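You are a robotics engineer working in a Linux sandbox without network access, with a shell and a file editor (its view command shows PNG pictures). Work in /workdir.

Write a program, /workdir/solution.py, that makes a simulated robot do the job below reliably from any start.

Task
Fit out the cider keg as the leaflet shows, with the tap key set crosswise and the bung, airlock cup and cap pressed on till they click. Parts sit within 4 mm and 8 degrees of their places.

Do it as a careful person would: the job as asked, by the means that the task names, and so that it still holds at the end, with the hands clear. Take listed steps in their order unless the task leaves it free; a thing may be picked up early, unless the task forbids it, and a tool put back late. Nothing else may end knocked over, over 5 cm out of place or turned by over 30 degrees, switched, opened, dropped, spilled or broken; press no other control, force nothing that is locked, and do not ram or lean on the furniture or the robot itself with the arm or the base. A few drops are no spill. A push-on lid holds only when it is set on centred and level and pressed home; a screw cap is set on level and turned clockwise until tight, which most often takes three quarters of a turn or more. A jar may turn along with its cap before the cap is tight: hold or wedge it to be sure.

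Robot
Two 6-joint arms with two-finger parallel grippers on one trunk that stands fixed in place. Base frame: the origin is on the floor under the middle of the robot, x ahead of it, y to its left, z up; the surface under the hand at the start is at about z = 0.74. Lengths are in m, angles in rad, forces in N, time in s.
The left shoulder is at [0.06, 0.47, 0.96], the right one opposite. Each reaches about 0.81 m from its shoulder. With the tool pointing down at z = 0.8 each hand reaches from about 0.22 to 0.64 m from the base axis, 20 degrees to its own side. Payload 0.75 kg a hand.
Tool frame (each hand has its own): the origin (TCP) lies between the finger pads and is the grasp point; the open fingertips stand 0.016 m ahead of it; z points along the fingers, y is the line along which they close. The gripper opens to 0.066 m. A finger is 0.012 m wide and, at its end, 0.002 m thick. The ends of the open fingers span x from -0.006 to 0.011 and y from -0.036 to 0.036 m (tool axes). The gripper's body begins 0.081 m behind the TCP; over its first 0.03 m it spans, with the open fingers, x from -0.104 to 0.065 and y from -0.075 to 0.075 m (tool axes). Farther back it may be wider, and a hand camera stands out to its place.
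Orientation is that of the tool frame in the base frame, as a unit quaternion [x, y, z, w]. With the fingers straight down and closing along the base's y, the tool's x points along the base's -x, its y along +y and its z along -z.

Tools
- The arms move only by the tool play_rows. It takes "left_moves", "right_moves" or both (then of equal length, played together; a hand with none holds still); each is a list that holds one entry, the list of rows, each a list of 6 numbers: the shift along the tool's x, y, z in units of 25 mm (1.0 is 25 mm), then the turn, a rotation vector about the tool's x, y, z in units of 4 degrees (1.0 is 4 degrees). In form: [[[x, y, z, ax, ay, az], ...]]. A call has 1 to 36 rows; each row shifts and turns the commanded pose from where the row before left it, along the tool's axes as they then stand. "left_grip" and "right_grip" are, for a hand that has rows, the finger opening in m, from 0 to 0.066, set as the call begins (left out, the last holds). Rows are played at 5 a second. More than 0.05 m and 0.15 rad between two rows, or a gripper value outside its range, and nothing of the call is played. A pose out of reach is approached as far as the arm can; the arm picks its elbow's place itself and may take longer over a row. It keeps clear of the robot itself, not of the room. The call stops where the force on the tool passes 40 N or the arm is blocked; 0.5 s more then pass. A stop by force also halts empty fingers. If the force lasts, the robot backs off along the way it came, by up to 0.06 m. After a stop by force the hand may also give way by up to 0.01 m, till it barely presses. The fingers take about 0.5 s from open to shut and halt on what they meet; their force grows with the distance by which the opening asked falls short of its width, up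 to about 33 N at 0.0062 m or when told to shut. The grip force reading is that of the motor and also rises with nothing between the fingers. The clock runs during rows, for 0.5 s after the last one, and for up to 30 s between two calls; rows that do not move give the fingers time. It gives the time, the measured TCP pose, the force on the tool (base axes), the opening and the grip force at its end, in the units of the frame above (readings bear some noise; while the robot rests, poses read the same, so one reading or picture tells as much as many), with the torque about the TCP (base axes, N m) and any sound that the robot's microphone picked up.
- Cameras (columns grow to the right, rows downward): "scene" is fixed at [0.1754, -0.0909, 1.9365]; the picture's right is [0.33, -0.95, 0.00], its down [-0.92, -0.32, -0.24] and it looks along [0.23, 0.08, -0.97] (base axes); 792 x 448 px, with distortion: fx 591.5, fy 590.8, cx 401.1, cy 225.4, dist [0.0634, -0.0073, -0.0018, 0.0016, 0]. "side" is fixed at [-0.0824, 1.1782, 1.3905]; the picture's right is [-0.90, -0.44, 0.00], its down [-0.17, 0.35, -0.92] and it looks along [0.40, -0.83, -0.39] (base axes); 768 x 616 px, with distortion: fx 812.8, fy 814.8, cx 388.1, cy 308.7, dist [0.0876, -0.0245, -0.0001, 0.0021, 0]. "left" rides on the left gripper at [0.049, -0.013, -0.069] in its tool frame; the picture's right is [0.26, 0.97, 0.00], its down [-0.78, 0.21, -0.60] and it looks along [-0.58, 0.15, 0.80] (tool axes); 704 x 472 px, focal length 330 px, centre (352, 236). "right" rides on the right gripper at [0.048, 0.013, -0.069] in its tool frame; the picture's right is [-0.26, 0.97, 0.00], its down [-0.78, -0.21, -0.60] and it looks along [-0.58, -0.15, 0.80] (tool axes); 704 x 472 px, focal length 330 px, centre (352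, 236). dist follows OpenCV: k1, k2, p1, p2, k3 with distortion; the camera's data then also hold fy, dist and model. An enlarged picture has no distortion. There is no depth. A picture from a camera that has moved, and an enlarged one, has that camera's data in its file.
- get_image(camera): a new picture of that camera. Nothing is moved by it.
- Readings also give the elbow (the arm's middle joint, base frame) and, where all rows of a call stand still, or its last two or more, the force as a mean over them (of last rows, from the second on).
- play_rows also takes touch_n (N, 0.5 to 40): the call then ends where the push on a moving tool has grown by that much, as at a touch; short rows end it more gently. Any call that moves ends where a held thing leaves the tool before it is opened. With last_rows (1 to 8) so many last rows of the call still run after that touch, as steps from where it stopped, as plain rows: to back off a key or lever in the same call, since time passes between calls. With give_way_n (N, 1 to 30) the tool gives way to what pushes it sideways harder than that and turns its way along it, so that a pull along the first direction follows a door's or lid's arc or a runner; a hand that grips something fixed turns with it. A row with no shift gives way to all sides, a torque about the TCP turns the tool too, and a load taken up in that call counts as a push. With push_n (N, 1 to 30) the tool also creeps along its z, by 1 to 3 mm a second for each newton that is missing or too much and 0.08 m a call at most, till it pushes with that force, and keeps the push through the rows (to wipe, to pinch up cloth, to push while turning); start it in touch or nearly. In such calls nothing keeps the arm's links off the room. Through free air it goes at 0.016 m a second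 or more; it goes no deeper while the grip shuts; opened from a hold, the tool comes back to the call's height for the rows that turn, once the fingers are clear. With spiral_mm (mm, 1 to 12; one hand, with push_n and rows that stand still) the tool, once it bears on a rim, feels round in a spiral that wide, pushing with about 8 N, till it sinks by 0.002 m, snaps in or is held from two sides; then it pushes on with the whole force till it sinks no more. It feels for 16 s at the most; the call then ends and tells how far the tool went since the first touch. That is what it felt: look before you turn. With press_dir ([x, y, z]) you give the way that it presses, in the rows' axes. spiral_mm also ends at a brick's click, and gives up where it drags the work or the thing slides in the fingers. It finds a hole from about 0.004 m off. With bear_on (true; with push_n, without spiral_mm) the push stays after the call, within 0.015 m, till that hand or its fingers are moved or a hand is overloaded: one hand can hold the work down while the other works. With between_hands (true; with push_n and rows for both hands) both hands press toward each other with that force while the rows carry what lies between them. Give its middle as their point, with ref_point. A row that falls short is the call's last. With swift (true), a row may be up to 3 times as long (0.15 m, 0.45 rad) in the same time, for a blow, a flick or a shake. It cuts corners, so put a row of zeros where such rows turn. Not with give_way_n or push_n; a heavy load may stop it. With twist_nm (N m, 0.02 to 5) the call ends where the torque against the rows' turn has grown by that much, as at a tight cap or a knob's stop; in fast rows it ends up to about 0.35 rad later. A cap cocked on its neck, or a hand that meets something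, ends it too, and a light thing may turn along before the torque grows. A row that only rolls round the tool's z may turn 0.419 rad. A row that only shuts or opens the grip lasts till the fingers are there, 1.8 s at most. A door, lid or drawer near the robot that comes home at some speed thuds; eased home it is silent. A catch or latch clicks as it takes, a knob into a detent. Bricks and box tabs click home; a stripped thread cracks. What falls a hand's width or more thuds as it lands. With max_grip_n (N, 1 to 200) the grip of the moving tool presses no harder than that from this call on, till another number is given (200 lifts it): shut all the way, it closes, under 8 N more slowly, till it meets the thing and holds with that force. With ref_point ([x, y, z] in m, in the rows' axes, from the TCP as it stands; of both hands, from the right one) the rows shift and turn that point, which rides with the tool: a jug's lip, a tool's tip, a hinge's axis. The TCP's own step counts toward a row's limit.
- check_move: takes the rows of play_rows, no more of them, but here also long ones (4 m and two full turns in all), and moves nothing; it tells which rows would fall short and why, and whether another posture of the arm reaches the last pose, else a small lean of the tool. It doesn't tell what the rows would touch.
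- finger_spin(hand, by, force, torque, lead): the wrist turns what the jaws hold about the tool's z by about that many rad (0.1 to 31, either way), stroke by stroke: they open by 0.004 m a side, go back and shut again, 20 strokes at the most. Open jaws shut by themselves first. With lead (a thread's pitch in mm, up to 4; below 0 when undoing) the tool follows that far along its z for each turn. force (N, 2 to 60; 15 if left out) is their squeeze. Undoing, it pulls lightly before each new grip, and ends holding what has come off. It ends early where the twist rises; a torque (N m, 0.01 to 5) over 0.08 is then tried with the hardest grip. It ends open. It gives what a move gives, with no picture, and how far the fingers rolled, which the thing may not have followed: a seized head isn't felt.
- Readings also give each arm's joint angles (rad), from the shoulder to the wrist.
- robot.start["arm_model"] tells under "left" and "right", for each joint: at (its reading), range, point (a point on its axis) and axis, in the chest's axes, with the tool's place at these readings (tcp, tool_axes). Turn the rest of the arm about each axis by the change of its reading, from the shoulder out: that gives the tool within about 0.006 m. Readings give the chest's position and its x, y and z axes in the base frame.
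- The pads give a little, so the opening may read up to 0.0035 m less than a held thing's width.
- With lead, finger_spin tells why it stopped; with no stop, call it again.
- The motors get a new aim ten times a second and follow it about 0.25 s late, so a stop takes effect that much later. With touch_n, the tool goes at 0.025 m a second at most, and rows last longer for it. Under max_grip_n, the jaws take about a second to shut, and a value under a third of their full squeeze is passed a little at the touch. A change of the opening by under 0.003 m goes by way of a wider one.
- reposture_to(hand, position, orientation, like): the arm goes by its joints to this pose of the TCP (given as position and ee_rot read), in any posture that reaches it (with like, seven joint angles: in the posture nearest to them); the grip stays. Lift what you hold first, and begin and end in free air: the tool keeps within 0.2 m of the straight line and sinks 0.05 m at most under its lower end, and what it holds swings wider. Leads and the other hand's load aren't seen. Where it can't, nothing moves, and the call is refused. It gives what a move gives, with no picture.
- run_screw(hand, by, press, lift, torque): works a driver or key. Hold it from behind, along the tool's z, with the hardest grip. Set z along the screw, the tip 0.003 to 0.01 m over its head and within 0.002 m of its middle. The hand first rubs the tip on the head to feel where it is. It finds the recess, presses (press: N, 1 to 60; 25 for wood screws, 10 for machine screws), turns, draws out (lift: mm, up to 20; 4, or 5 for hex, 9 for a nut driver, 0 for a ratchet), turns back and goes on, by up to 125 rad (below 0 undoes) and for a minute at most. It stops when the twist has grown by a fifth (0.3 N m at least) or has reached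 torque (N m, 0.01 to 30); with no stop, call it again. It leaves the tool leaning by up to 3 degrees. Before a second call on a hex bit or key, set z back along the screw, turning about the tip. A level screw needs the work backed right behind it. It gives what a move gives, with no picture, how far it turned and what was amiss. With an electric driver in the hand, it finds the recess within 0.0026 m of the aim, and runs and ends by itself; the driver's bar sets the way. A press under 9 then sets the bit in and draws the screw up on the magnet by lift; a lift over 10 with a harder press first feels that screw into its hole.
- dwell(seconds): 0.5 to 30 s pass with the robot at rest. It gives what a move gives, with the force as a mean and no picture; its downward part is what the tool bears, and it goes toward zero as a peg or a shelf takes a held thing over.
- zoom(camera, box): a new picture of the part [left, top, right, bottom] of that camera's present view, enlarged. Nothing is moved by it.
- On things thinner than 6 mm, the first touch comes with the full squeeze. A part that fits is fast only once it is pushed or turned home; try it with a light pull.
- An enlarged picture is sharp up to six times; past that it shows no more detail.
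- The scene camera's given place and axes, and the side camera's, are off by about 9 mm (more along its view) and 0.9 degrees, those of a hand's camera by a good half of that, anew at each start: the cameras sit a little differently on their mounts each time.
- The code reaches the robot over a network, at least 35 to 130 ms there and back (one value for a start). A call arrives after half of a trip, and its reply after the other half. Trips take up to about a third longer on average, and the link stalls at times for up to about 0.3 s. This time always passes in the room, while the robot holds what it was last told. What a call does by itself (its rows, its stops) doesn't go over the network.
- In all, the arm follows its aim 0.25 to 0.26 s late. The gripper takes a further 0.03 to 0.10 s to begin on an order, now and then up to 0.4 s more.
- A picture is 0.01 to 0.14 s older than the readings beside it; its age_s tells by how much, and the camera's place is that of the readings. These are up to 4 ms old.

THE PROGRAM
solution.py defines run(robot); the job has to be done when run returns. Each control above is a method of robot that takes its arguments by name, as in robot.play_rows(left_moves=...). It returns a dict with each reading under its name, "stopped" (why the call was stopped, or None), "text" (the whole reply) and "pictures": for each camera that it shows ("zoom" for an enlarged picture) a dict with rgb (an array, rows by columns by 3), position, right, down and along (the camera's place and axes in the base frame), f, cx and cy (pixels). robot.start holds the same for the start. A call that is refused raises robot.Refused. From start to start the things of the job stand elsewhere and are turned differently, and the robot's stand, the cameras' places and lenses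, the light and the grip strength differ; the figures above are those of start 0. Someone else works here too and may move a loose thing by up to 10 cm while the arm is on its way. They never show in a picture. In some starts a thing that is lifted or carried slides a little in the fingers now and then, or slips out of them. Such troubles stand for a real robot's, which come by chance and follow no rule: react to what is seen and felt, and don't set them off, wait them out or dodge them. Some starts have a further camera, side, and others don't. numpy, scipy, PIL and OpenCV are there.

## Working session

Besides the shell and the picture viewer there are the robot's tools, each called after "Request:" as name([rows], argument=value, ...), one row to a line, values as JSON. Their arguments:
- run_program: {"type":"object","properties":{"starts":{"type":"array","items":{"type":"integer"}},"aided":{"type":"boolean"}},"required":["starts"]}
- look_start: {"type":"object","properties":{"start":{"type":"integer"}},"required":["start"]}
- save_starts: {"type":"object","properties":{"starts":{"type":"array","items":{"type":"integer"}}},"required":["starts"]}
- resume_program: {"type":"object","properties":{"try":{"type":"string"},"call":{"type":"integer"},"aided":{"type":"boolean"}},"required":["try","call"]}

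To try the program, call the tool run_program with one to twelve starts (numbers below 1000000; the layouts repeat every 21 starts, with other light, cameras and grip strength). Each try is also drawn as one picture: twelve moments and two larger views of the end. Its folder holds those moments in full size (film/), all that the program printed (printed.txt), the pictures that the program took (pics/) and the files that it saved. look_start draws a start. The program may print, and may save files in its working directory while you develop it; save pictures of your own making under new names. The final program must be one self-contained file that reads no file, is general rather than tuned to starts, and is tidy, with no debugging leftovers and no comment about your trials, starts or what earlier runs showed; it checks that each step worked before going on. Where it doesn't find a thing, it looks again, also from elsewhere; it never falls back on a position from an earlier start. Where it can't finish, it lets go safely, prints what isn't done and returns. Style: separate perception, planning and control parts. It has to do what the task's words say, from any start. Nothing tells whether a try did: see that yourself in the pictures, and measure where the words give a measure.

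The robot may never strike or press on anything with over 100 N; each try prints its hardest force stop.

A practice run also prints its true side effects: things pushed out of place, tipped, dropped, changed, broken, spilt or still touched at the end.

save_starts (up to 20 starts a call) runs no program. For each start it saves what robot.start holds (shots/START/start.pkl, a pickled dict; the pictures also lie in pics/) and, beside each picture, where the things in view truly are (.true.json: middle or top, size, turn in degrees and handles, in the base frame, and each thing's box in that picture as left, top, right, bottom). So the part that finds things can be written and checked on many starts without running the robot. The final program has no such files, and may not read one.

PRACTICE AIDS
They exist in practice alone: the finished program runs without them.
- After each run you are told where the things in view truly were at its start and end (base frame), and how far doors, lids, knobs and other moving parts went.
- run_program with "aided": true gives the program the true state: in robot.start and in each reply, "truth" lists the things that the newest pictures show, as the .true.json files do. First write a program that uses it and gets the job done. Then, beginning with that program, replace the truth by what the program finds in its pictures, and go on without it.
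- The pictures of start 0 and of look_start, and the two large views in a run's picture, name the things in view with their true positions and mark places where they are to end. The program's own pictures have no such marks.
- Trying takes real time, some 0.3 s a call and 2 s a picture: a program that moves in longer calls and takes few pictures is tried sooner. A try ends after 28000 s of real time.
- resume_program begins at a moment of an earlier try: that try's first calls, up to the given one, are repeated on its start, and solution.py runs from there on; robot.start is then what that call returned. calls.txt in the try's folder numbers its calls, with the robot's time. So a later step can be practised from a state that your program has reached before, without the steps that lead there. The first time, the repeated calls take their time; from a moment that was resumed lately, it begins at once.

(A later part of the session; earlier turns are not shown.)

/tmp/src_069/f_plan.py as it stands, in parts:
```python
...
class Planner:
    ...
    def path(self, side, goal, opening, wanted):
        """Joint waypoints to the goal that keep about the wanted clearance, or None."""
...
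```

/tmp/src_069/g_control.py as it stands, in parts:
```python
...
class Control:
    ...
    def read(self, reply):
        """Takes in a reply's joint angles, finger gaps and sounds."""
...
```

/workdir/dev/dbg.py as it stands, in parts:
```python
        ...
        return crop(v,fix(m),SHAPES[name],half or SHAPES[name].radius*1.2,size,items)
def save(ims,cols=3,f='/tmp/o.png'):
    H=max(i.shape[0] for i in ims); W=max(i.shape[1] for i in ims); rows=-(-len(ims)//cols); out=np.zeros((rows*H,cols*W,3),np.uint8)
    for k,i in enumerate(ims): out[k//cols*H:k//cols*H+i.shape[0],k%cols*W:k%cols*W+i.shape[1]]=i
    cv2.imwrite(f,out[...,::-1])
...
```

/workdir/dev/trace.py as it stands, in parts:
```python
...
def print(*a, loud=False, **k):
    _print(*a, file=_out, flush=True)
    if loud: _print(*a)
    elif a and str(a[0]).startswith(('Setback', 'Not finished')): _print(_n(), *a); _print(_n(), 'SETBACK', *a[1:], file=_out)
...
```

```bash
cd /workdir && cat src/h_job.py
```

```text
# ======================================================================================
# The job
# ======================================================================================

SURVEY = ["keg", "leaflet", "tall block", "low block", "key", "bung", "cap", "bell", "thermometer", "cup"]
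ATTEMPTS, ENTRY = 10, 8 * MM

# The forces (N) tried in turn with a part in the fingers, and with the fingertips on it.
PRESSES, TAPS = (6, 10, 14, 18, 22, 26), (4, 8, 12, 16, 20)

# How far a thing may be from where it is believed: after the fingers shut on it, after it
# was carried or pressed, after it was let go in its seat, and after it stood unwatched.
GRASPED = spread((1.0 * MM, 0.3 * MM, 1.0 * MM), (1.5 * DEG, 2.5 * DEG, 1.5 * DEG))
CARRIED = spread((2.0 * MM, 0.2 * MM, 2.0 * MM), (0.7 * DEG, 3 * DEG, 0.7 * DEG))
SEATED = spread((0.4 * MM, 0.4 * MM, 3 * MM), (1 * DEG, 1 * DEG, 3 * DEG))
LATCHED = spread((0.3 * MM, 0.3 * MM, 0.7 * MM), (0.5 * DEG, 0.5 * DEG, 3 * DEG))
TURNED = spread((1 * MM, 1 * MM, 0), (0, 0, 4 * DEG))
UNWATCHED = spread((0.5 * MM, 0.5 * MM, 0), (0, 0, 0.1 * DEG))


class Job:
    """Does the steps of the job. Each one that doesn't work out raises a Setback.

    held: the choice of hand and grip for the part in a hand. shoved: how far the robot has moved the keg.
    taken, clicked, jammed: the parts that were handled, those heard to latch, and those pressed in vain.
    doubted: the things to look for anew.
    """

    def __init__(self, robot):
        self.belief = Belief({side: Kinematics(side, robot.start) for side in SIDES})
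        self.control = Control(robot, self.belief)
        self.sight = Sight(robot, self.belief)
        self.planner = Planner(self.belief)
        self.refusal = robot.Refused
        self.held, self.shoved = None, np.eye(4)
        self.taken, self.clicked, self.jammed, self.doubted = set(), set(), set(), set()

    # ----- getting about -----

    def travel(self, side, goal, wanted=35 * MM):
        path = None if goal is None else self.planner.path(side, goal, self.belief.opening[side], wanted)
        if path is None:
            raise Setback(f"there is no free way for the {side} arm")
        self.control.follow(side, path, FAST)

    def park(self, side):
        tool = pose((0.25, 0.62 * SIDES[side], 1.08), leaning(0.6 * SIDES[side], 0))
        if np.linalg.norm(self.belief[side][:3, 3] - tool[:3, 3]) > 0.05:
            self.travel(side, self.belief.arms[side].joints(tool))

    def park_both(self):
        for side in SIDES:
            self.park(side)

    def set_fingers(self, side, opening):
        """Opens or shuts an empty hand, elsewhere if there is no room for that here."""
        if self.planner.elbow_room(side, opening) < 8 * MM:
            self.park(side)
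        self.control.grip(side, opening)

    def approach(self, side, tool_at, look, last):
        """Brings the tool in along tool_at(distance), looking again at each stage."""
        distances = np.array([15, 35, 55, 80, 110]) * MM
        self.travel(side, self.planner.farthest_clear(side, [tool_at(distance) for distance in distances]))
        for distance in (55 * MM, 20 * MM):
            if np.linalg.norm(self.belief[side][:3, 3] - tool_at(0)[:3, 3]) > distance + 10 * MM:
                look()
                self.control.line(side, tool_at(distance))
        look()
        self.control.settle(side, tool_at(last), 1.0 * MM)

    # ----- finding things -----

    def watch(self, side, name, later=()):
        """Brings an empty hand to where its camera sees a part well. False if there is no such place."""
        for posture in self.planner.watching(side, name, later):
            path = self.planner.path(side, posture, self.belief.opening[side], 50 * MM)
            if path is not None:
                self.control.follow(side, path, FAST)
                return True
        return False

    def inspect(self, name):
        """Looks for a part in its seat, with a hand's camera if one gets there. False if it isn't there."""
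        seat = SEATS[name]
        if seat.base not in self.belief:
            return False
        frames = [shifted(seat.frame, share * seat.depth * UP) @ turn
                  for share in (0, 0.4) for turn in (KEY_TURNS if name == "key" else KEY_TURNS[:1])]
        frames += [seat.frame @ cocking for cocking in COCKINGS if name == "cap"]
        frames += [self.belief.value[name]] if self.on_seat(name) else []
        self.belief.put(name, seat.frame, ASKEW, seat.base)
        camera = next((side for side in SIDES if self.planner.load(side) is None and self.watch(side, name)), "scene")
        self.sight.measure(self.sight.view(camera), "keg")
        found = self.sight.search_on(camera, name, seat.base, frames, ASKEW + TURNED)
        self.park_both()
        return found

    def search(self, view, name):
        """Looks for a thing on the table, and for the key also in and on its block. False if it isn't there."""
        self.belief.drop(name)
        if name == "key":
            heights, doubt = ((0, 8, 16), IN_HOLE + ASKEW) if name in self.taken else ((0,), IN_HOLE)
            holes = np.vstack([shifted(KEY_HOLES, height * MM * UP) for height in heights])
            if self.sight.search_on(view.camera, name, "tall block", holes, doubt):
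                return True
        return self.sight.search(view, name)

    def find(self, view, name):
        """Looks for a thing anew; for a part that has been handled, also in its seat."""
        if not self.on_seat(name):
            if not self.search(view, name) and name in self.taken:
                self.inspect(name)
        elif not self.inspect(name):
            self.clicked.discard(name)
            self.search(view, name)

    def accounted_for(self, name):
        """Whether a thing is known to be in a hand, latched, or shut in under the cap."""
        latched = (name in self.clicked or name == "bell" and "cap" in self.clicked) and not self.any_loose()
        return latched or name in self.belief and self.belief.parent[name] in SIDES

    def missing(self):
        return [name for name in SURVEY if name not in self.belief.value]

    def survey(self):
        """Parks the arms and makes sure of everything with the scene camera."""
        self.park_both()
        view = self.sight.view("scene")
        for name in SURVEY:
            if name in self.doubted or name in self.missing():
                self.find(view, name)
            elif name in self.belief and not self.accounted_for(name) and self.sight.check("scene", name) is False:
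                self.find(view, name)
        self.doubted.clear()

    def search_by_hand(self):
        """Looks for what is missing with the hands' cameras, first where the scene camera can't see.

        If a thing is found nowhere else, the places that were given up get another chance.
        """
        points = np.mgrid[0.22:0.84:0.03, -0.6:0.61:0.03, 0:1].reshape(3, -1).T + (TABLE_Z + 20 * MM) * UP
        doubts = np.where(self.sight.in_view("scene", points, self.belief), 1.0, 10.0)
        for side in 3 * [side for side in SIDES if self.planner.load(side) is None]:
            if not self.missing():
                return
            odds = doubts * (points[:, 1] * SIDES[side] > -0.15)
            targets = self.planner.random.choice(points, 8, p=odds / odds.sum())
            postures = np.vstack([self.planner.viewpoints(side, point, (0.25, 0.4))[:60:10] for point in targets])
            if len(postures):
                seen = np.array([self.sight.in_view(side, points, self.belief.posed(side, joints))
                                 for joints in postures])
                best = np.argmax(seen @ doubts)
                doubts[seen[best]] *= 0.1
                self.travel(side, postures[best], 50 * MM)
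                view = self.sight.view(side)
                for name in self.missing():
                    self.search(view, name)
                self.park(side)
        for name in self.missing():
            self.sight.refuted[name].clear()

    def need(self, *names):
        for name in names:
            if name not in self.belief:
                raise Setback(f"the {name} is not to be seen")

    def lose(self, name, complaint="is not where it was"):
        """Raises a setback, and has the thing looked for anew."""
        if not self.accounted_for(name):
            self.doubted.add(name)
            self.sight.refuted[name].append(apply(self.belief[name], SHAPES[name].middle))
        raise Setback(f"the {name} {complaint}")

    def glance(self, side, name):
        """Measures a thing with a hand's camera on the way to it.

        A clear one may only show from above, and one in the other hand may have slid in its fingers.
        """
        if self.sight.check(side, name) is False:
            self.belief.loosen(side, 0.04 * JOINT_ERRORS)
            if not (self.sight.check(side, name) is not False
                    or SHAPES[name].clear and self.sight.check("scene", name)
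                    or self.belief.parent[name] in SIDES and self.sight.track(side, name)):
                self.lose(name)

    def calibrate(self, side):
        """Learns the arm's errors from views of its own fingers and of the keg."""
        self.need("keg")
        mounted = self.sight.measure_fingers(self.sight.view(side))
        postures = self.planner.viewpoints(side, apply(self.belief["keg"], (0, 0, 0.12)), (0.24, 0.4))
        if not len(postures):
            raise Setback(f"the {side} hand can't look at the keg")
        for count in range(5):
            self.travel(side, self.planner.least_known(side, postures, "keg") if count else postures[0], 50 * MM)
            view = self.sight.view(side)
            mounted = mounted or self.sight.measure_fingers(view)
            if not self.sight.measure(view, "keg"):
                raise Setback("the keg is not where it was")
        self.park(side)
        if not mounted:
            raise Setback(f"the {side} camera doesn't show its fingers")

    # ----- bringing things within reach -----

    def shove_keg(self, trouble):
        """Pushes the keg with the fingertips if that lessens trouble(planner, straying). False if it doesn't."""
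        belief, home = self.belief, self.belief["keg"] @ inverse(self.shoved)
        choice = self.planner.shoving(lambda planner: trouble(planner, straying(inverse(home) @ planner.belief["keg"])))
        side = choice.side
        if side is None:
            return False
        self.park(other(side))
        self.set_fingers(side, 0)
        self.approach(side, lambda back: backed(belief["keg"] @ choice.frame, back),
                      lambda: self.glance(side, "keg"), 0)
        belief.value["keg"] = belief["keg"] @ choice.move
        self.shoved = self.shoved @ choice.move
        self.doubted.add("keg")
        self.control.drag(side, belief["keg"] @ choice.frame)
        self.control.relax(side)
        self.control.line(side, backed(belief[side], STAND_OFF))
        self.survey()
        self.need("keg")
        self.shoved = inverse(home) @ belief["keg"]
        return True

    def turn_key(self):
        """Turns the key in its block if it can then be taken with a better grip."""
        choice, belief = self.planner.key_turning(), self.belief
        side = choice.side
        if side is None:
            return
        self.park(other(side))
        self.close_on("key", choice, lambda: self.glance(side, "key"))
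        held = inverse(belief["key"]) @ belief[side]
        belief.loosen("key", TURNED)
        self.control.line(side, belief["key"] @ choice.move @ held, GENTLE, free=False)
        self.control.relax(side)
        turn = heading_of(inverse(belief["key"]) @ belief[side] @ inverse(held))
        belief.value["key"] = belief.value["key"] @ pose(rotation=rot_about(2, turn))
        self.control.grip(side, choice.opening)
        self.control.line(side, backed(belief[side], STAND_OFF))
        self.glance(side, "key")

    def bring_in_reach(self, name):
        """Makes ready for a part: clears a propped thermometer away, shoves the keg, turns the key."""
        if self.planner.propped("thermometer") and self.planner.picking("thermometer").side:
            self.pick("thermometer")
            self.set_down()
        for _ in range(3):
            self.need(name)
            if self.planner.in_reach(name):
                break
            if not self.shove_keg(lambda planner, stray: planner.picking(name).cost + stray + 5 * (stray > 1)):
                break
        self.need(name)
        if self.belief.parent[name] == "tall block" and self.belief[name][2, 2] > 0.9:
            self.turn_key()

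    def put_keg_back(self):
        for _ in range(3):
            if straying(self.shoved) <= 1 or not self.shove_keg(lambda planner, stray: 10 * stray):
                break

    # ----- taking a part -----

    def close_on(self, name, choice, look):
        """Brings a hand to a part and shuts it; the gap that is left has to match the grip."""
        side = choice.side
        self.set_fingers(side, choice.opening)
        self.approach(side, lambda back: backed(self.belief[name] @ choice.frame, back), look, 0)
        if abs(self.control.grip(side, 0) - choice.grip.width + 1.5 * MM) > 4.5 * MM:
            self.lose(name, "was missed by the fingers")

    def grasp(self, name, choice):
        side, belief = choice.side, self.belief
        self.close_on(name, choice, lambda: self.glance(side, name))
        held = inverse(belief[side]) @ belief[name]
        belief.put(name, shifted(held, [0, -(held @ choice.frame)[1, 3], 0]), np.zeros((6, 6)), side)
        belief.loosen(name, GRASPED, PAD)
        self.held = choice
        self.taken.add(name)
        self.jammed.discard(name)

    def pick(self, name):
        """Takes a part and lifts it clear."""
        choice = self.planner.picking(name)
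        if choice.grip is None:
            self.lose(name, "can't be taken")
        side = choice.side
        self.park(other(side))
        rise = LIFT + (SEATS[name].depth if self.belief.parent[name] else 0)
        thuds = self.control.thuds
        self.grasp(name, choice)
        self.control.line(side, shifted(self.belief[side], rise * UP))
        if self.control.thuds > thuds:
            raise Setback("something has fallen")
        self.sight.track(side, name)

    def pass_over(self, name):
        """Gives the part in a hand to the other hand."""
        giver, width = self.held.side, self.held.grip.width
        offer, choice = self.planner.meeting(name, giver, width)
        if choice is None:
            raise Setback(f"the {name} can't be handed over")
        self.travel(giver, self.belief.arms[giver].joints(offer))
        self.control.relax(giver)
        self.belief.loosen(name, CARRIED, PAD)
        self.grasp(name, choice)
        self.control.grip(giver, min(width + 2 * ROOMS[1], WIDEST))
        self.control.line(giver, backed(self.belief[giver], STAND_OFF))
        self.sight.track(choice.side, name)

    def set_down(self):
        """Puts the part in the hand on a free spot of the table."""
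        side, name = self.held.side, self.planner.load(self.held.side)
        choice = self.planner.setting_down(side, name, self.held.grip.width)
        if choice.side is None:
            raise Setback(f"there is no room to put the {name} down")
        self.park(other(side))
        self.approach(side, lambda above: shifted(choice.frame, above * UP), lambda: self.sight.track(side, name), 0)
        self.held = None
        self.belief.put(name, self.belief[name], ASKEW)
        self.doubted.add(name)
        self.control.grip(side, choice.opening)
        self.control.line(side, backed(self.belief[side], STAND_OFF))
        self.survey()

    # ----- fitting a part -----

    def look(self, side, name):
        """Measures the keg, the part's seat and the part."""
        if self.planner.load(side) == name:
            self.belief.loosen(name, CARRIED, PAD)
        unseen = self.sight.confirm(side, list(dict.fromkeys(("keg", SEATS[name].base, name))))
        if "keg" in unseen:
            self.lose("keg")
        if name in unseen and name not in self.clicked and not self.sight.track(side, name):
            self.lose(name)

    def offset(self, name):
        """A part's pose in the frame of its seat."""
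        return inverse(self.belief[SEATS[name].base] @ SEATS[name].frame) @ self.belief[name]

    def on_seat(self, name):
        return name in SEATS and name in self.belief and self.belief.parent[name] == SEATS[name].base

    def seated(self, name):
        """Whether a part is in its seat, with at most the pressing left to do."""
        if not self.on_seat(name):
            return False
        offset = self.offset(name)
        highest = SEATS[name].depth + 2 * MM if SEATS[name].clicks else 3 * MM
        turned = name == "key" and abs(np.sin(heading_of(offset))) > np.sin(5.5 * DEG)
        aside, tilt = (4.5 * MM, COCKED) if name == "cap" and name not in self.jammed else (3 * MM, LEVEL)
        return (np.hypot(*offset[:2, 3]) < aside and offset[2, 3] < highest and not turned
                and angle_between(offset[:3, 2], UP) < tilt)

    def done(self, name):
        return name in self.clicked if SEATS[name].clicks else self.seated(name)

    def line_up(self, side, name, tool_at):
        """Brings a part just over its seat, with the other hand's camera watching."""
        last = tool_at(SEATS[name].fall - SEATS[name].depth)
        self.park(other(side))
        self.belief.loosen("keg", UNWATCHED)
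        self.approach(side, tool_at, lambda: self.look(side, name), 15 * MM)
        for again in (False, True):
            if not again or self.sight.unsure(name, "keg"):
                if self.watch(other(side), name, (last, backed(last, STAND_OFF))):
                    self.look(side, name)

    def sunk(self, side, name, depth):
        """Whether the part in a hand is seen to be so far into its seat."""
        self.look(side, name)
        return self.offset(name)[2, 3] < SEATS[name].depth - depth

    def enter(self, side, name, tool_at):
        """Lowers a part's end into the mouth of its seat, and tries again if it stops on the rim."""
        way = SEATS[name].depth - SEATS[name].fall
        for _ in range(3):
            self.control.settle(side, tool_at(4 * MM), 1 * MM)
            self.control.line(side, tool_at(-min(ENTRY, way)), GENTLE, free=False)
            if self.sunk(side, name, 2 * MM) or way < ENTRY and np.hypot(*self.offset(name)[:2, 3]) < 1.8 * MM:
                return
            self.control.line(side, tool_at(14 * MM), free=False)
            self.look(side, name)
        raise Setback(f"the {name} doesn't go in")

    def insert(self, name, choice):
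        """Sets the part in the hand into its seat, lets it go and looks at it there."""
        side, seat, belief, control = choice.side, SEATS[name], self.belief, self.control
        spin, way = choice.frame @ belief.value[name], seat.depth - seat.fall

        def tool_at(above):
            return shifted(belief[seat.base] @ seat.frame @ spin @ inverse(belief.value[name]),
                           (seat.depth + above) * UP)

        self.line_up(side, name, tool_at)
        snaps, thuds = control.snaps, control.thuds
        self.enter(side, name, tool_at)
        with contextlib.suppress(Setback):
            if way > ENTRY and control.snaps == snaps:
                control.line(side, tool_at(-way), GENTLE, free=False)
            if not seat.fall and control.snaps == snaps:
                control.push(side, belief[name][:3, 3], PRESSES if seat.clicks else PRESSES[:1])
        if not seat.fall:
            control.relax(side)
        if way > ENTRY and control.snaps == snaps and not self.sunk(side, name, 0.3 * seat.depth):
            raise Setback(f"the {name} is stuck")
        if name == "bell" and self.offset(name)[2, 3] < 0.5 * seat.fall:
            control.line(side, tool_at(-way), GENTLE)  # any lower, the fingers would open inside the cup
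        self.held, opening = None, self.planner.parting(side, name, self.held.grip)
        self.take_as_seated(name, SEATED)
        self.let_go(side, name, opening, snaps)
        if control.thuds > thuds:
            belief.drop(name)
            raise Setback(f"the {name} has fallen")
        self.look(side, name)

    def let_go(self, side, name, opening, snaps):
        self.control.grip(side, opening)
        self.note_click(name, snaps)
        self.control.line(side, backed(self.belief[side], STAND_OFF))

    def take_as_seated(self, name, doubt):
        turn = pose(rotation=rot_about(2, heading_of(self.offset(name))))
        self.belief.put(name, SEATS[name].frame @ turn, doubt, SEATS[name].base)

    def note_click(self, name, snaps):
        """Credits the part with a catch that was heard since the count of snaps stood so."""
        heard = self.control.snaps > snaps or self.control.snaps - self.control.pops > len(self.clicked)
        if heard and SEATS[name].clicks and name not in self.clicked:
            self.clicked.add(name)
            self.take_as_seated(name, LATCHED)

    def tap(self, name):
        """Presses a part home with the fingertips."""
        choice, belief = self.planner.tapping(name), self.belief
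        side, snaps = choice.side, self.control.snaps
        if side is None:
            raise Setback(f"no hand can press the {name}")
        self.park(other(side))
        self.set_fingers(side, 0)
        self.approach(side, lambda above: shifted(belief[name] @ choice.frame, above * UP),
                      lambda: self.look(side, name), 0)
        for force in TAPS:
            if self.control.snaps == snaps:
                self.control.settle(side, belief[name] @ choice.frame, 2 * MM)
            if self.control.snaps == snaps:
                self.control.tap(side, apply(belief[name] @ choice.frame, FINGERTIP)[2] - HOVER + 0.8 * MM, force)
        self.note_click(name, snaps)
        self.control.line(side, shifted(belief[side], 25 * MM * UP))

    def press(self, name):
        """Grips a part that is in its seat and presses it home."""
        choice = self.planner.holding(name)
        side, snaps = choice.side, self.control.snaps
        if side is None:
            raise Setback(f"no hand can press the {name}")
        self.park(other(side))
        self.close_on(name, choice, lambda: self.look(side, name))
        with contextlib.suppress(Setback):
            if self.control.snaps == snaps:
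                self.control.push(side, self.belief[name][:3, 3], PRESSES[:3] if name in self.clicked else PRESSES)
        self.control.relax(side)
        self.let_go(side, name, choice.opening, snaps)

    def any_loose(self):
        return self.control.snaps - self.control.pops < len(self.clicked)

    def secure(self):
        """Presses home again what was heard to come loose; it is most often the lowest catch."""
        for name in ("bung", "cup", "bung", "cap", "bung"):
            if name in self.clicked and self.any_loose():
                (self.press if SEATS[name].hold else self.tap)(name)
        if self.any_loose():
            raise Setback("a part has come loose")

    def fit(self, name):
        """Does what is left to do for a part: taking it, setting it in, pressing it home."""
        seat = SEATS[name]
        if self.held and self.planner.load(self.held.side) != name:
            self.set_down()
        self.need("keg", seat.base)
        if self.on_seat(name) and not self.seated(name):
            self.inspect(name)
        if not self.seated(name):
            if self.held is None:
                self.secure()
                self.bring_in_reach(name)
                self.pick(name)
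            self.insert(name, self.ready_grip(name))
            if not self.seated(name):
                raise Setback(f"the {name} doesn't sit right")
        if not self.done(name):
            self.secure()
            (self.tap if seat.fall else self.press)(name)
            if not self.done(name):
                self.jammed.add(name)
                self.lose(name, "doesn't click")

    def ready_grip(self, name):
        """Passes the part between the hands till one of them can fit it; a grip once taken gets some leeway."""
        for _ in range(4):
            side, grip = self.held.side, self.held.grip
            choice = self.planner.fitting(side, name, inverse(self.belief.value[name]), grip.width - 4 * MM)
            if grip.fits and np.isfinite(choice.cost):
                return choice
            self.pass_over(name)
        raise Setback(f"no hand can fit the {name}")

    # ----- the whole job -----

    def fit_all(self, names):
        """Fits those of the parts that aren't in place, and makes sure that all of them then are."""
        for name in names:
            if not self.done(name):
                self.fit(name)
        self.need("keg")
        self.put_keg_back()
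        self.secure()
        self.survey()
        if self.any_loose() or not all(map(self.done, names)):
            raise Setback("a part is no longer in its place")

    def get_clear(self):
        """Draws both hands back from whatever they touch."""
        belief, control = self.belief, self.control
        if self.held and belief.opening[self.held.side] < self.held.grip.width - 4.5 * MM:
            belief.drop(self.planner.load(self.held.side))
            self.held = None
        for side in sorted(SIDES, key=lambda side: self.planner.load(side) is not None):
            if self.planner.load(side) is None:
                control.grip(side, min(belief.opening[side] + 2 * ROOMS[1], WIDEST))
            for _ in range(3):
                if self.planner.elbow_room(side, belief.opening[side]) < 25 * MM:
                    with contextlib.suppress(Setback):
                        control.line(side, shifted(belief[side], 30 * MM * UP) if self.planner.load(side)
                                     else backed(belief[side], 30 * MM), free=False)

    def attempt(self, step, *arguments):
        """Does a step. After a setback it looks afresh; after every third, it also takes the part anew."""
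        for setbacks in range(ATTEMPTS):
            try:
                if setbacks:
                    self.get_clear()
                    self.survey()
                    if self.held and setbacks % 3 == 0:
                        self.set_down()
                    self.search_by_hand()
                return step(*arguments)
            except (Setback, self.refusal) as setback:
                print("Setback:", setback)
        raise Setback("too many setbacks")

    def work(self):
        self.attempt(self.survey)
        for side in SIDES:
            self.attempt(self.calibrate, side)
        self.attempt(self.search_by_hand)
        for count in range(1, len(PARTS) + 1):
            self.attempt(self.fit_all, PARTS[:count])

    def give_up(self, reason):
        """Sets down what is held, gets the hands clear and tells what isn't done."""
        for _ in range(3):
            with contextlib.suppress(Setback, self.refusal):
                self.get_clear()
                if self.held:
                    self.set_down()
                self.park_both()
                break
        undone = [f"the {name} is not fitted" for name in PARTS if not self.done(name)]
        print(f"Not finished ({reason}):", "; ".join(undone + ["a catch is loose"] * self.any_loose()))


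def run(robot):
    job = Job(robot)
    try:
        job.work()
    except Exception as reason:
        job.give_up(reason)
```

```bash
cd /workdir && sed -n 1,140p src/f_plan.py; ls runs/069_start314/pics | tail -60 | tr '\n' ' '; tail -120 runs/069_start314/calls.txt | cut -c1-110
```

```text
# ======================================================================================
# Planning: grips, hand-overs, viewpoints and paths
# ======================================================================================

class Seat:
    """Where a part belongs: on which thing, at which pose, and how far it slides in.

    fall: how far above its place it is let go. A part that clicks and falls is then pressed
    with the fingertips, because a hand that grips it would pry the parts below it loose.
    hold: the height at which it can be gripped in its seat, under the parts on top of it.
    """

    def __init__(self, base, position, depth, turn=0, clicks=False, fall=0, hold=None):
        self.base, self.depth, self.clicks, self.fall, self.hold = base, depth * MM, clicks, fall * MM, hold
        self.frame = pose(np.array(position) * MM, rot_about(2, turn * DEG))


SEATS = {"key": Seat("keg", (141.7, 0, 52), 24, turn=90),
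         "thermometer": Seat("keg", (-51.8, 0, 123), 60),
         "bung": Seat("keg", (0, 0, 162.9), 17, clicks=True, hold=28),
         "cup": Seat("bung", (0, 0, 8.3), 22, clicks=True, fall=8, hold=38),
         "bell": Seat("cup", (0, 0, 39), 40, fall=9),
         "cap": Seat("cup", (0, 0, 64), 8, clicks=True, fall=6)}


class Grip:
    """A way to hold a part: the tool's pose in the part's frame, and the width it closes on.

    pitch is the angle from the part's downward axis to the fingers; above zero the hand's
    camera faces the part's lower end. With a roll, the fingers close along the part's axis.
    """

    def __init__(self, point, width, pitch, turn=0, roll=0, cost=0.0, fits=True):
        axes = leaning(turn * DEG, pitch * DEG) @ rot_about(2, roll * DEG)
        self.frame, self.width = pose(np.array(point) * MM - axes @ PAD, axes), width * MM
        self.fits = fits and 0 <= pitch <= 90
        self.cost = cost + (0.5 * ((pitch - 30) / 30) ** 2 if self.fits else 1.0)

    def opening(self, room):
        return min(self.width + 2 * room, WIDEST)


def grips_at(point, width, pitches, **more):
    return [Grip(point, width, pitch, **more) for pitch in pitches]


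def endwise(point, width, turns=(0,)):
    """Grips that close along a part's axis, for one that lies on its side."""
    return [Grip(point, width, 90, turn, roll, cost=1.5, fits=False) for turn in turns for roll in (90, -90)]


FROM_ABOVE = [0, 15, 30, 40, 45, 50, 55, 60, 70, 80, 90, -20, -45, -70]
FROM_BELOW = [90, 115, 135, 145, 155, 180, -155, -145, -135, -115, -90]
GRIPS = {"key": [*grips_at((0, 0, 40), 12, FROM_ABOVE), *grips_at((0, 0, 40), 44, FROM_ABOVE, turn=90, cost=0.4),
                 *grips_at((-15, 0, 40), 12, FROM_ABOVE[1:11], cost=0.8),
                 *grips_at((15, 0, 40), 12, [-30, -50, -70, -90], cost=0.8),
                 *grips_at((0, 0, 11), 14, FROM_BELOW, fits=False),
                 *grips_at((0, 0, 11), 14, FROM_BELOW, turn=90, fits=False),
                 *endwise((-18, 0, 40), 12, (0, 40, -40, 65, -65, 90, -90))],
         "thermometer": [*grips_at((0, 0, 70), 40, FROM_ABOVE), *grips_at((0, 0, 25), 6, FROM_BELOW, fits=False),
                         *grips_at((0, 0, 11), 6, FROM_BELOW, cost=0.6, fits=False),
                         *grips_at((0, 0, 6), 6, [135, 145, 150, -150, -145, -135], cost=2.0, fits=False),
                         *grips_at((0, 0, 48), 6, [90, -90, 115, -115], fits=False), *endwise((-14, 0, 69.5), 13)],
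         "bung": [*grips_at((0, 0, 29.5), 36, FROM_ABOVE), *grips_at((0, 0, 6), 26, FROM_BELOW, fits=False),
                  *endwise((-3, 0, 15), 30)],
         "cup": [*grips_at((0, 0, 58), 36, FROM_ABOVE), *grips_at((0, 0, 34), 36, FROM_BELOW, fits=False)],
         "bell": [*grips_at((0, 0, 41), 22, FROM_ABOVE), *grips_at((0, 0, 10), 22, FROM_BELOW, fits=False),
                  *endwise((-7, 0, 22.5), 45)],
         "cap": [*grips_at((0, 0, 17), 42, FROM_ABOVE), *grips_at((0, 0, 8), 42, FROM_BELOW, fits=False),
                 *endwise((-17, 0, 13.5), 27)]}

# The table, its far corner with the bottle and the glasses, and the robot's own stand.
FIXTURES = Shape(box((-300, 1000), (-700, 700), (640, 740)), box((735, 1000), (465, 750), (740, 1060)), *STAND.solids)

# The tilts (degrees) at which a part stays where it is put down.
STEADY_TILTS = {"key": [0, 80], "thermometer": [180, 74], "bung": [0, 180], "cup": [180, 90],
                "bell": [0, 180], "cap": [0, 180]}

# The room beside each open finger: as wanted, and at the least.
ROOMS = (11 * MM, 4.5 * MM)
STAND_OFF, LIFT, HOVER = 55 * MM, 45 * MM, 5 * MM
LEAST_CLEARANCE, EASY_CLEARANCE = 1.0 * MM, 14 * MM
HAND_OVER_COST = 6.0
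SHALLOW, SHALLOW_COST = 5 * MM, 2.5
KEG_GYRATION = 100 * MM
# The tilts up to which a part counts as level, and up to which a cocked cap can be pressed home.
LEVEL, COCKED = 6 * DEG, 18 * DEG


def spins(name, step=10):
    """The turns about its axis that leave a part looking the same."""
    return pose(rotation=rot_about(2, np.arange(0, 360, 180 if name == "key" else step) * DEG))


def backed(tool, by):
    return shifted(tool, -by * tool[..., :3, 2])


@functools.lru_cache(None)
def outline(name):
    """Points along a thing's edges, in its own frame."""
    points = np.vstack([SHAPES[name].edges(np.array(eye), 7 * MM)[0] for eye in ((1.0, 0, 0), (0, 1.0, 0))])
    return np.unique(points.round(4), axis=0)


def gap(centres, radii, obstacles):
    """For each set of balls, the least distance to the obstacles (shape, pose), up to 60 mm."""
    least = np.full(centres.shape[:-2], 60 * MM)
    for shape, frame in obstacles:
        near = np.linalg.norm(centres - apply(frame, shape.middle), axis=-1) < shape.radius + radii + least[..., None]
        distance = np.full(near.shape, np.inf)
        distance[near] = shape.distance(apply(inverse(frame), centres[near]), 0.11)
        least = np.minimum(least, (distance - radii).min(-1))
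    return least


def padded(balls):
    """The radii of balls on the hand, grown with their distance from the fingertips."""
    return balls[:, 3] + 0.035 * np.maximum(np.linalg.norm(balls[:, :3], axis=1) - 25 * MM, 0)


def tightness(clearance):
    """The cost of passing a thing so closely."""
    return np.where(clearance > LEAST_CLEARANCE, 1.5 * np.maximum(1 - clearance / EASY_CLEARANCE, 0) ** 2, np.inf)


def hands_apart(taker, taken_opening, giver, held_opening):
    """The cost of the taker's tool coming to its poses beside the giver's, and of the giver leaving."""
    balls, costs = hand_balls(round(taken_opening / MM)), []
    relative = inverse(giver) @ taker
    for opening, frames in ((held_opening, (relative, backed(relative, 25 * MM))),
                            (held_opening + 2 * ROOMS[1], (relative, shifted(relative, 20 * MM * UP)))):
        centres = apply(np.stack(frames), balls[:, :3])
        costs.append(gap(centres, padded(balls), [(hand_shape(round(opening / MM)), np.eye(4))]).min(0))
    return 2 * tightness(np.minimum(*costs) - 1.5 * MM)


@functools.lru_cache(None)
367_zoom.json 367_zoom.png 368_zoom.json 368_zoom.png 371_zoom.json 371_zoom.png 374_zoom.json 374_zoom.png 376_zoom.json 376_zoom.png 380_left.json 380_left.png 382_left.json 382_left.png 383_zoom.json 383_zoom.png 385_left.json 385_left.png 386_zoom.json 386_zoom.png 388_left.json 388_left.png 393_left.json 393_left.png 394_zoom.json 394_zoom.png 398_left.json 398_left.png 399_zoom.json 399_zoom.png 402_left.json 402_left.png 403_zoom.json 403_zoom.png 407_right.json 407_right.png 408_zoom.json 408_zoom.png 410_right.json 410_right.png 411_zoom.json 411_zoom.png 414_right.json 414_right.png 415_zoom.json 415_zoom.png 422_zoom.json 422_zoom.png 423_zoom.json 423_zoom.png 424_zoom.json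 424_zoom.png 425_zoom.json 425_zoom.png 426_zoom.json 426_zoom.png 427_zoom.json 427_zoom.png 428_zoom.json 428_zoom.png 268 350.3 s play_rows
269 350.4 s zoom
270 352.2 s play_rows
271 352.3 s zoom
272 353.9 s play_rows
273 354.9 s play_rows
274 356.8 s play_rows
275 356.9 s get_image
276 361.7 s play_rows
277 361.8 s get_image
278 361.9 s zoom
279 364.1 s play_rows
280 364.1 s get_image
281 364.3 s zoom
282 366.2 s play_rows
283 366.3 s get_image
284 367.6 s play_rows
285 368.7 s play_rows
286 369.9 s play_rows
287 371.0 s play_rows
288 376.1 s play_rows
289 376.1 s get_image
290 376.3 s zoom
291 377.7 s play_rows
292 379.5 s play_rows
293 379.5 s get_image
294 379.7 s zoom
295 382.1 s play_rows
296 382.1 s get_image
297 382.3 s zoom
298 383.3 s play_rows
299 385.5 s play_rows
300 385.5 s get_image
301 385.7 s zoom
302 390.5 s play_rows
303 395.3 s play_rows
304 395.3 s zoom
305 395.4 s zoom
306 395.5 s zoom
307 395.8 s zoom
308 395.8 s zoom
309 395.9 s zoom
310 396.0 s zoom
311 396.0 s zoom
312 396.1 s zoom
313 397.9 s play_rows
314 403.4 s play_rows
315 403.5 s zoom
316 406.0 s play_rows
317 406.1 s zoom
318 406.1 s zoom
319 407.2 s play_rows
320 408.1 s play_rows
321 414.1 s play_rows
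322 414.1 s zoom
323 414.1 s zoom
324 414.2 s zoom
325 414.3 s zoom
326 414.4 s zoom
327 414.4 s zoom
328 414.8 s zoom
329 415.2 s zoom
330 415.3 s zoom
331 417.4 s play_rows
332 423.1 s play_rows
333 423.2 s zoom
334 425.4 s play_rows
335 425.4 s zoom
336 427.2 s play_rows
337 427.2 s zoom
338 428.8 s play_rows
339 430.3 s play_rows
340 432.3 s play_rows
341 432.3 s get_image
342 436.8 s play_rows
343 436.8 s get_image
344 437.0 s zoom
345 439.6 s play_rows
346 439.6 s get_image
347 439.8 s zoom
348 441.6 s play_rows
349 441.6 s get_image
350 442.9 s play_rows
351 444.1 s play_rows
352 450.1 s play_rows
353 450.1 s get_image
354 450.4 s zoom
355 451.9 s play_rows
356 453.1 s play_rows
357 454.4 s play_rows
358 454.4 s get_image
359 454.6 s zoom
360 455.9 s play_rows
361 458.0 s play_rows
362 458.1 s get_image
363 458.2 s zoom
364 464.7 s play_rows
365 465.7 s play_rows
366 469.7 s play_rows
367 469.7 s get_image
368 469.9 s zoom
369 472.5 s play_rows
370 472.5 s get_image
371 472.7 s zoom
372 474.5 s play_rows
373 474.5 s get_image
374 474.8 s zoom
375 476.5 s play_rows
376 477.7 s play_rows
377 478.8 s play_rows
378 480.4 s play_rows
379 481.9 s play_rows
380 487.0 s play_rows
381 487.0 s zoom
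382 487.1 s zoom
383 487.2 s zoom
384 487.2 s zoom
385 487.3 s zoom
386 487.4 s zoom
387 487.4 s zoom
```

```bash
cd /workdir && cat > dev/sheet.py <<'EOF'
import sys, glob, os, cv2, numpy as np
run, lo, hi = sys.argv[1], int(sys.argv[2]), int(sys.argv[3])
kind = sys.argv[4] if len(sys.argv) > 4 else ''
cols = int(sys.argv[5]) if len(sys.argv) > 5 else 5
ims = []
for f in sorted(glob.glob(f'runs/{run}/pics/*{kind}.png')):
    n = int(os.path.basename(f).split('_')[0])
    if lo <= n <= hi:
        im = cv2.imread(f); s = min(320 / im.shape[1], 280 / im.shape[0])
        im = cv2.resize(im, None, fx=s, fy=s, interpolation=cv2.INTER_AREA)
        t = np.zeros((280, 320, 3), np.uint8); t[:im.shape[0], :im.shape[1]] = im
        cv2.putText(t, os.path.basename(f), (3, 14), 0, 0.5, (0, 255, 255), 1); ims.append(t)
while len(ims) % cols: ims.append(np.zeros_like(ims[0]))
cv2.imwrite('/tmp/o.png', np.vstack([np.hstack(ims[i:i + cols]) for i in range(0, len(ims), cols)]))
print(len(ims))
EOF
python dev/sheet.py 069_start314 305 403 zoom 6
```

```text
36
```

View /tmp/o.png

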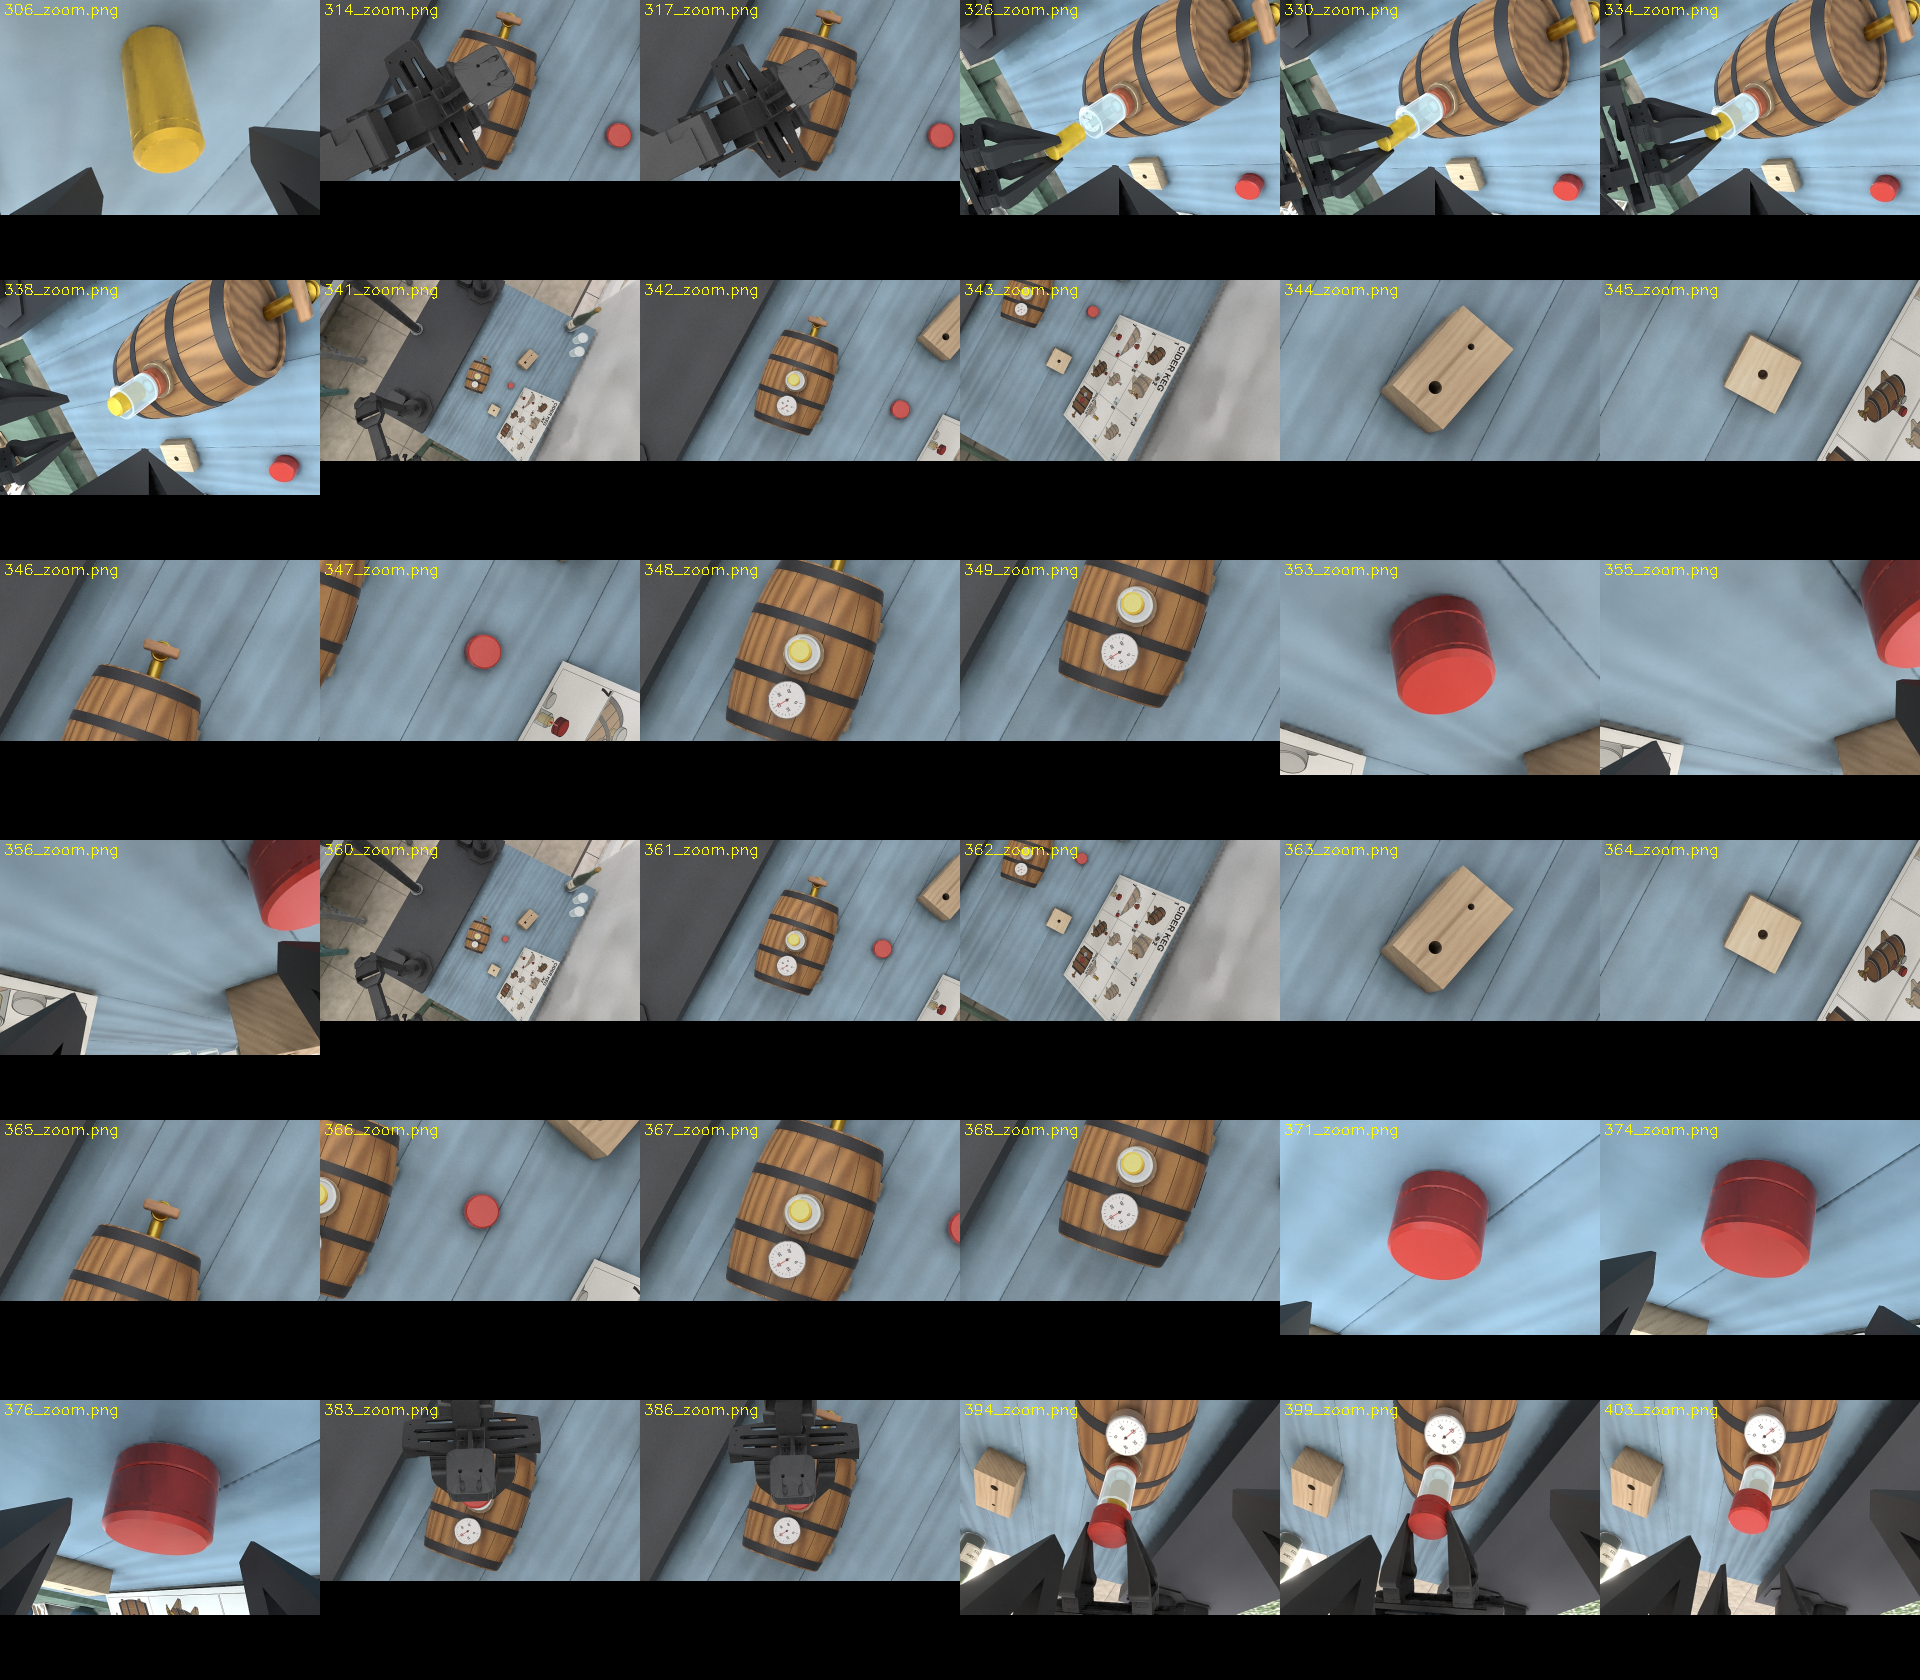

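```bash
cd /workdir && python - <<'EOF'
import cv2, numpy as np, json
d='runs/069_start314/pics/'
out=[]
for n,(cx,cy),h in (('348_zoom',(0.505,0.51),0.13),('338_zoom',(0.42,0.53),0.16),('334_zoom',(0.42,0.55),0.16),('394_zoom',(0.49,0.45),0.16),('399_zoom',(0.49,0.45),0.16),('403_zoom',(0.49,0.45),0.16)):
    im=cv2.imread(d+n+'.png'); H,W=im.shape[:2]; r=int(h*W); x,y=int(cx*W),int(cy*H)
    c=im[max(y-r,0):y+r,x-r:x+r]; print(n,im.shape,x-r,y-r,2*r)
    out.append(cv2.resize(c,(600,600),interpolation=cv2.INTER_CUBIC))
cv2.imwrite('/tmp/o.png',np.vstack([np.hstack(out[:3]),np.hstack(out[3:])]))
print(open(d+'348_zoom.json').read())
EOF
```

```text
348_zoom (447, 792, 3) 297 125 204
338_zoom (472, 704, 3) 183 138 224
334_zoom (472, 704, 3) 183 147 224
394_zoom (472, 704, 3) 232 100 224
399_zoom (472, 704, 3) 232 100 224
403_zoom (472, 704, 3) 232 100 224
{"position": [0.3626, -0.1037, 1.9032], "right": [0.8826, 0.4701, 0.0], "down": [0.4692, -0.8808, -0.0637], "along": [-0.0299, 0.0562, -0.998], "f": 2300.2, "cx": 457.1, "cy": 144.5, "age_s": 0.069}
```

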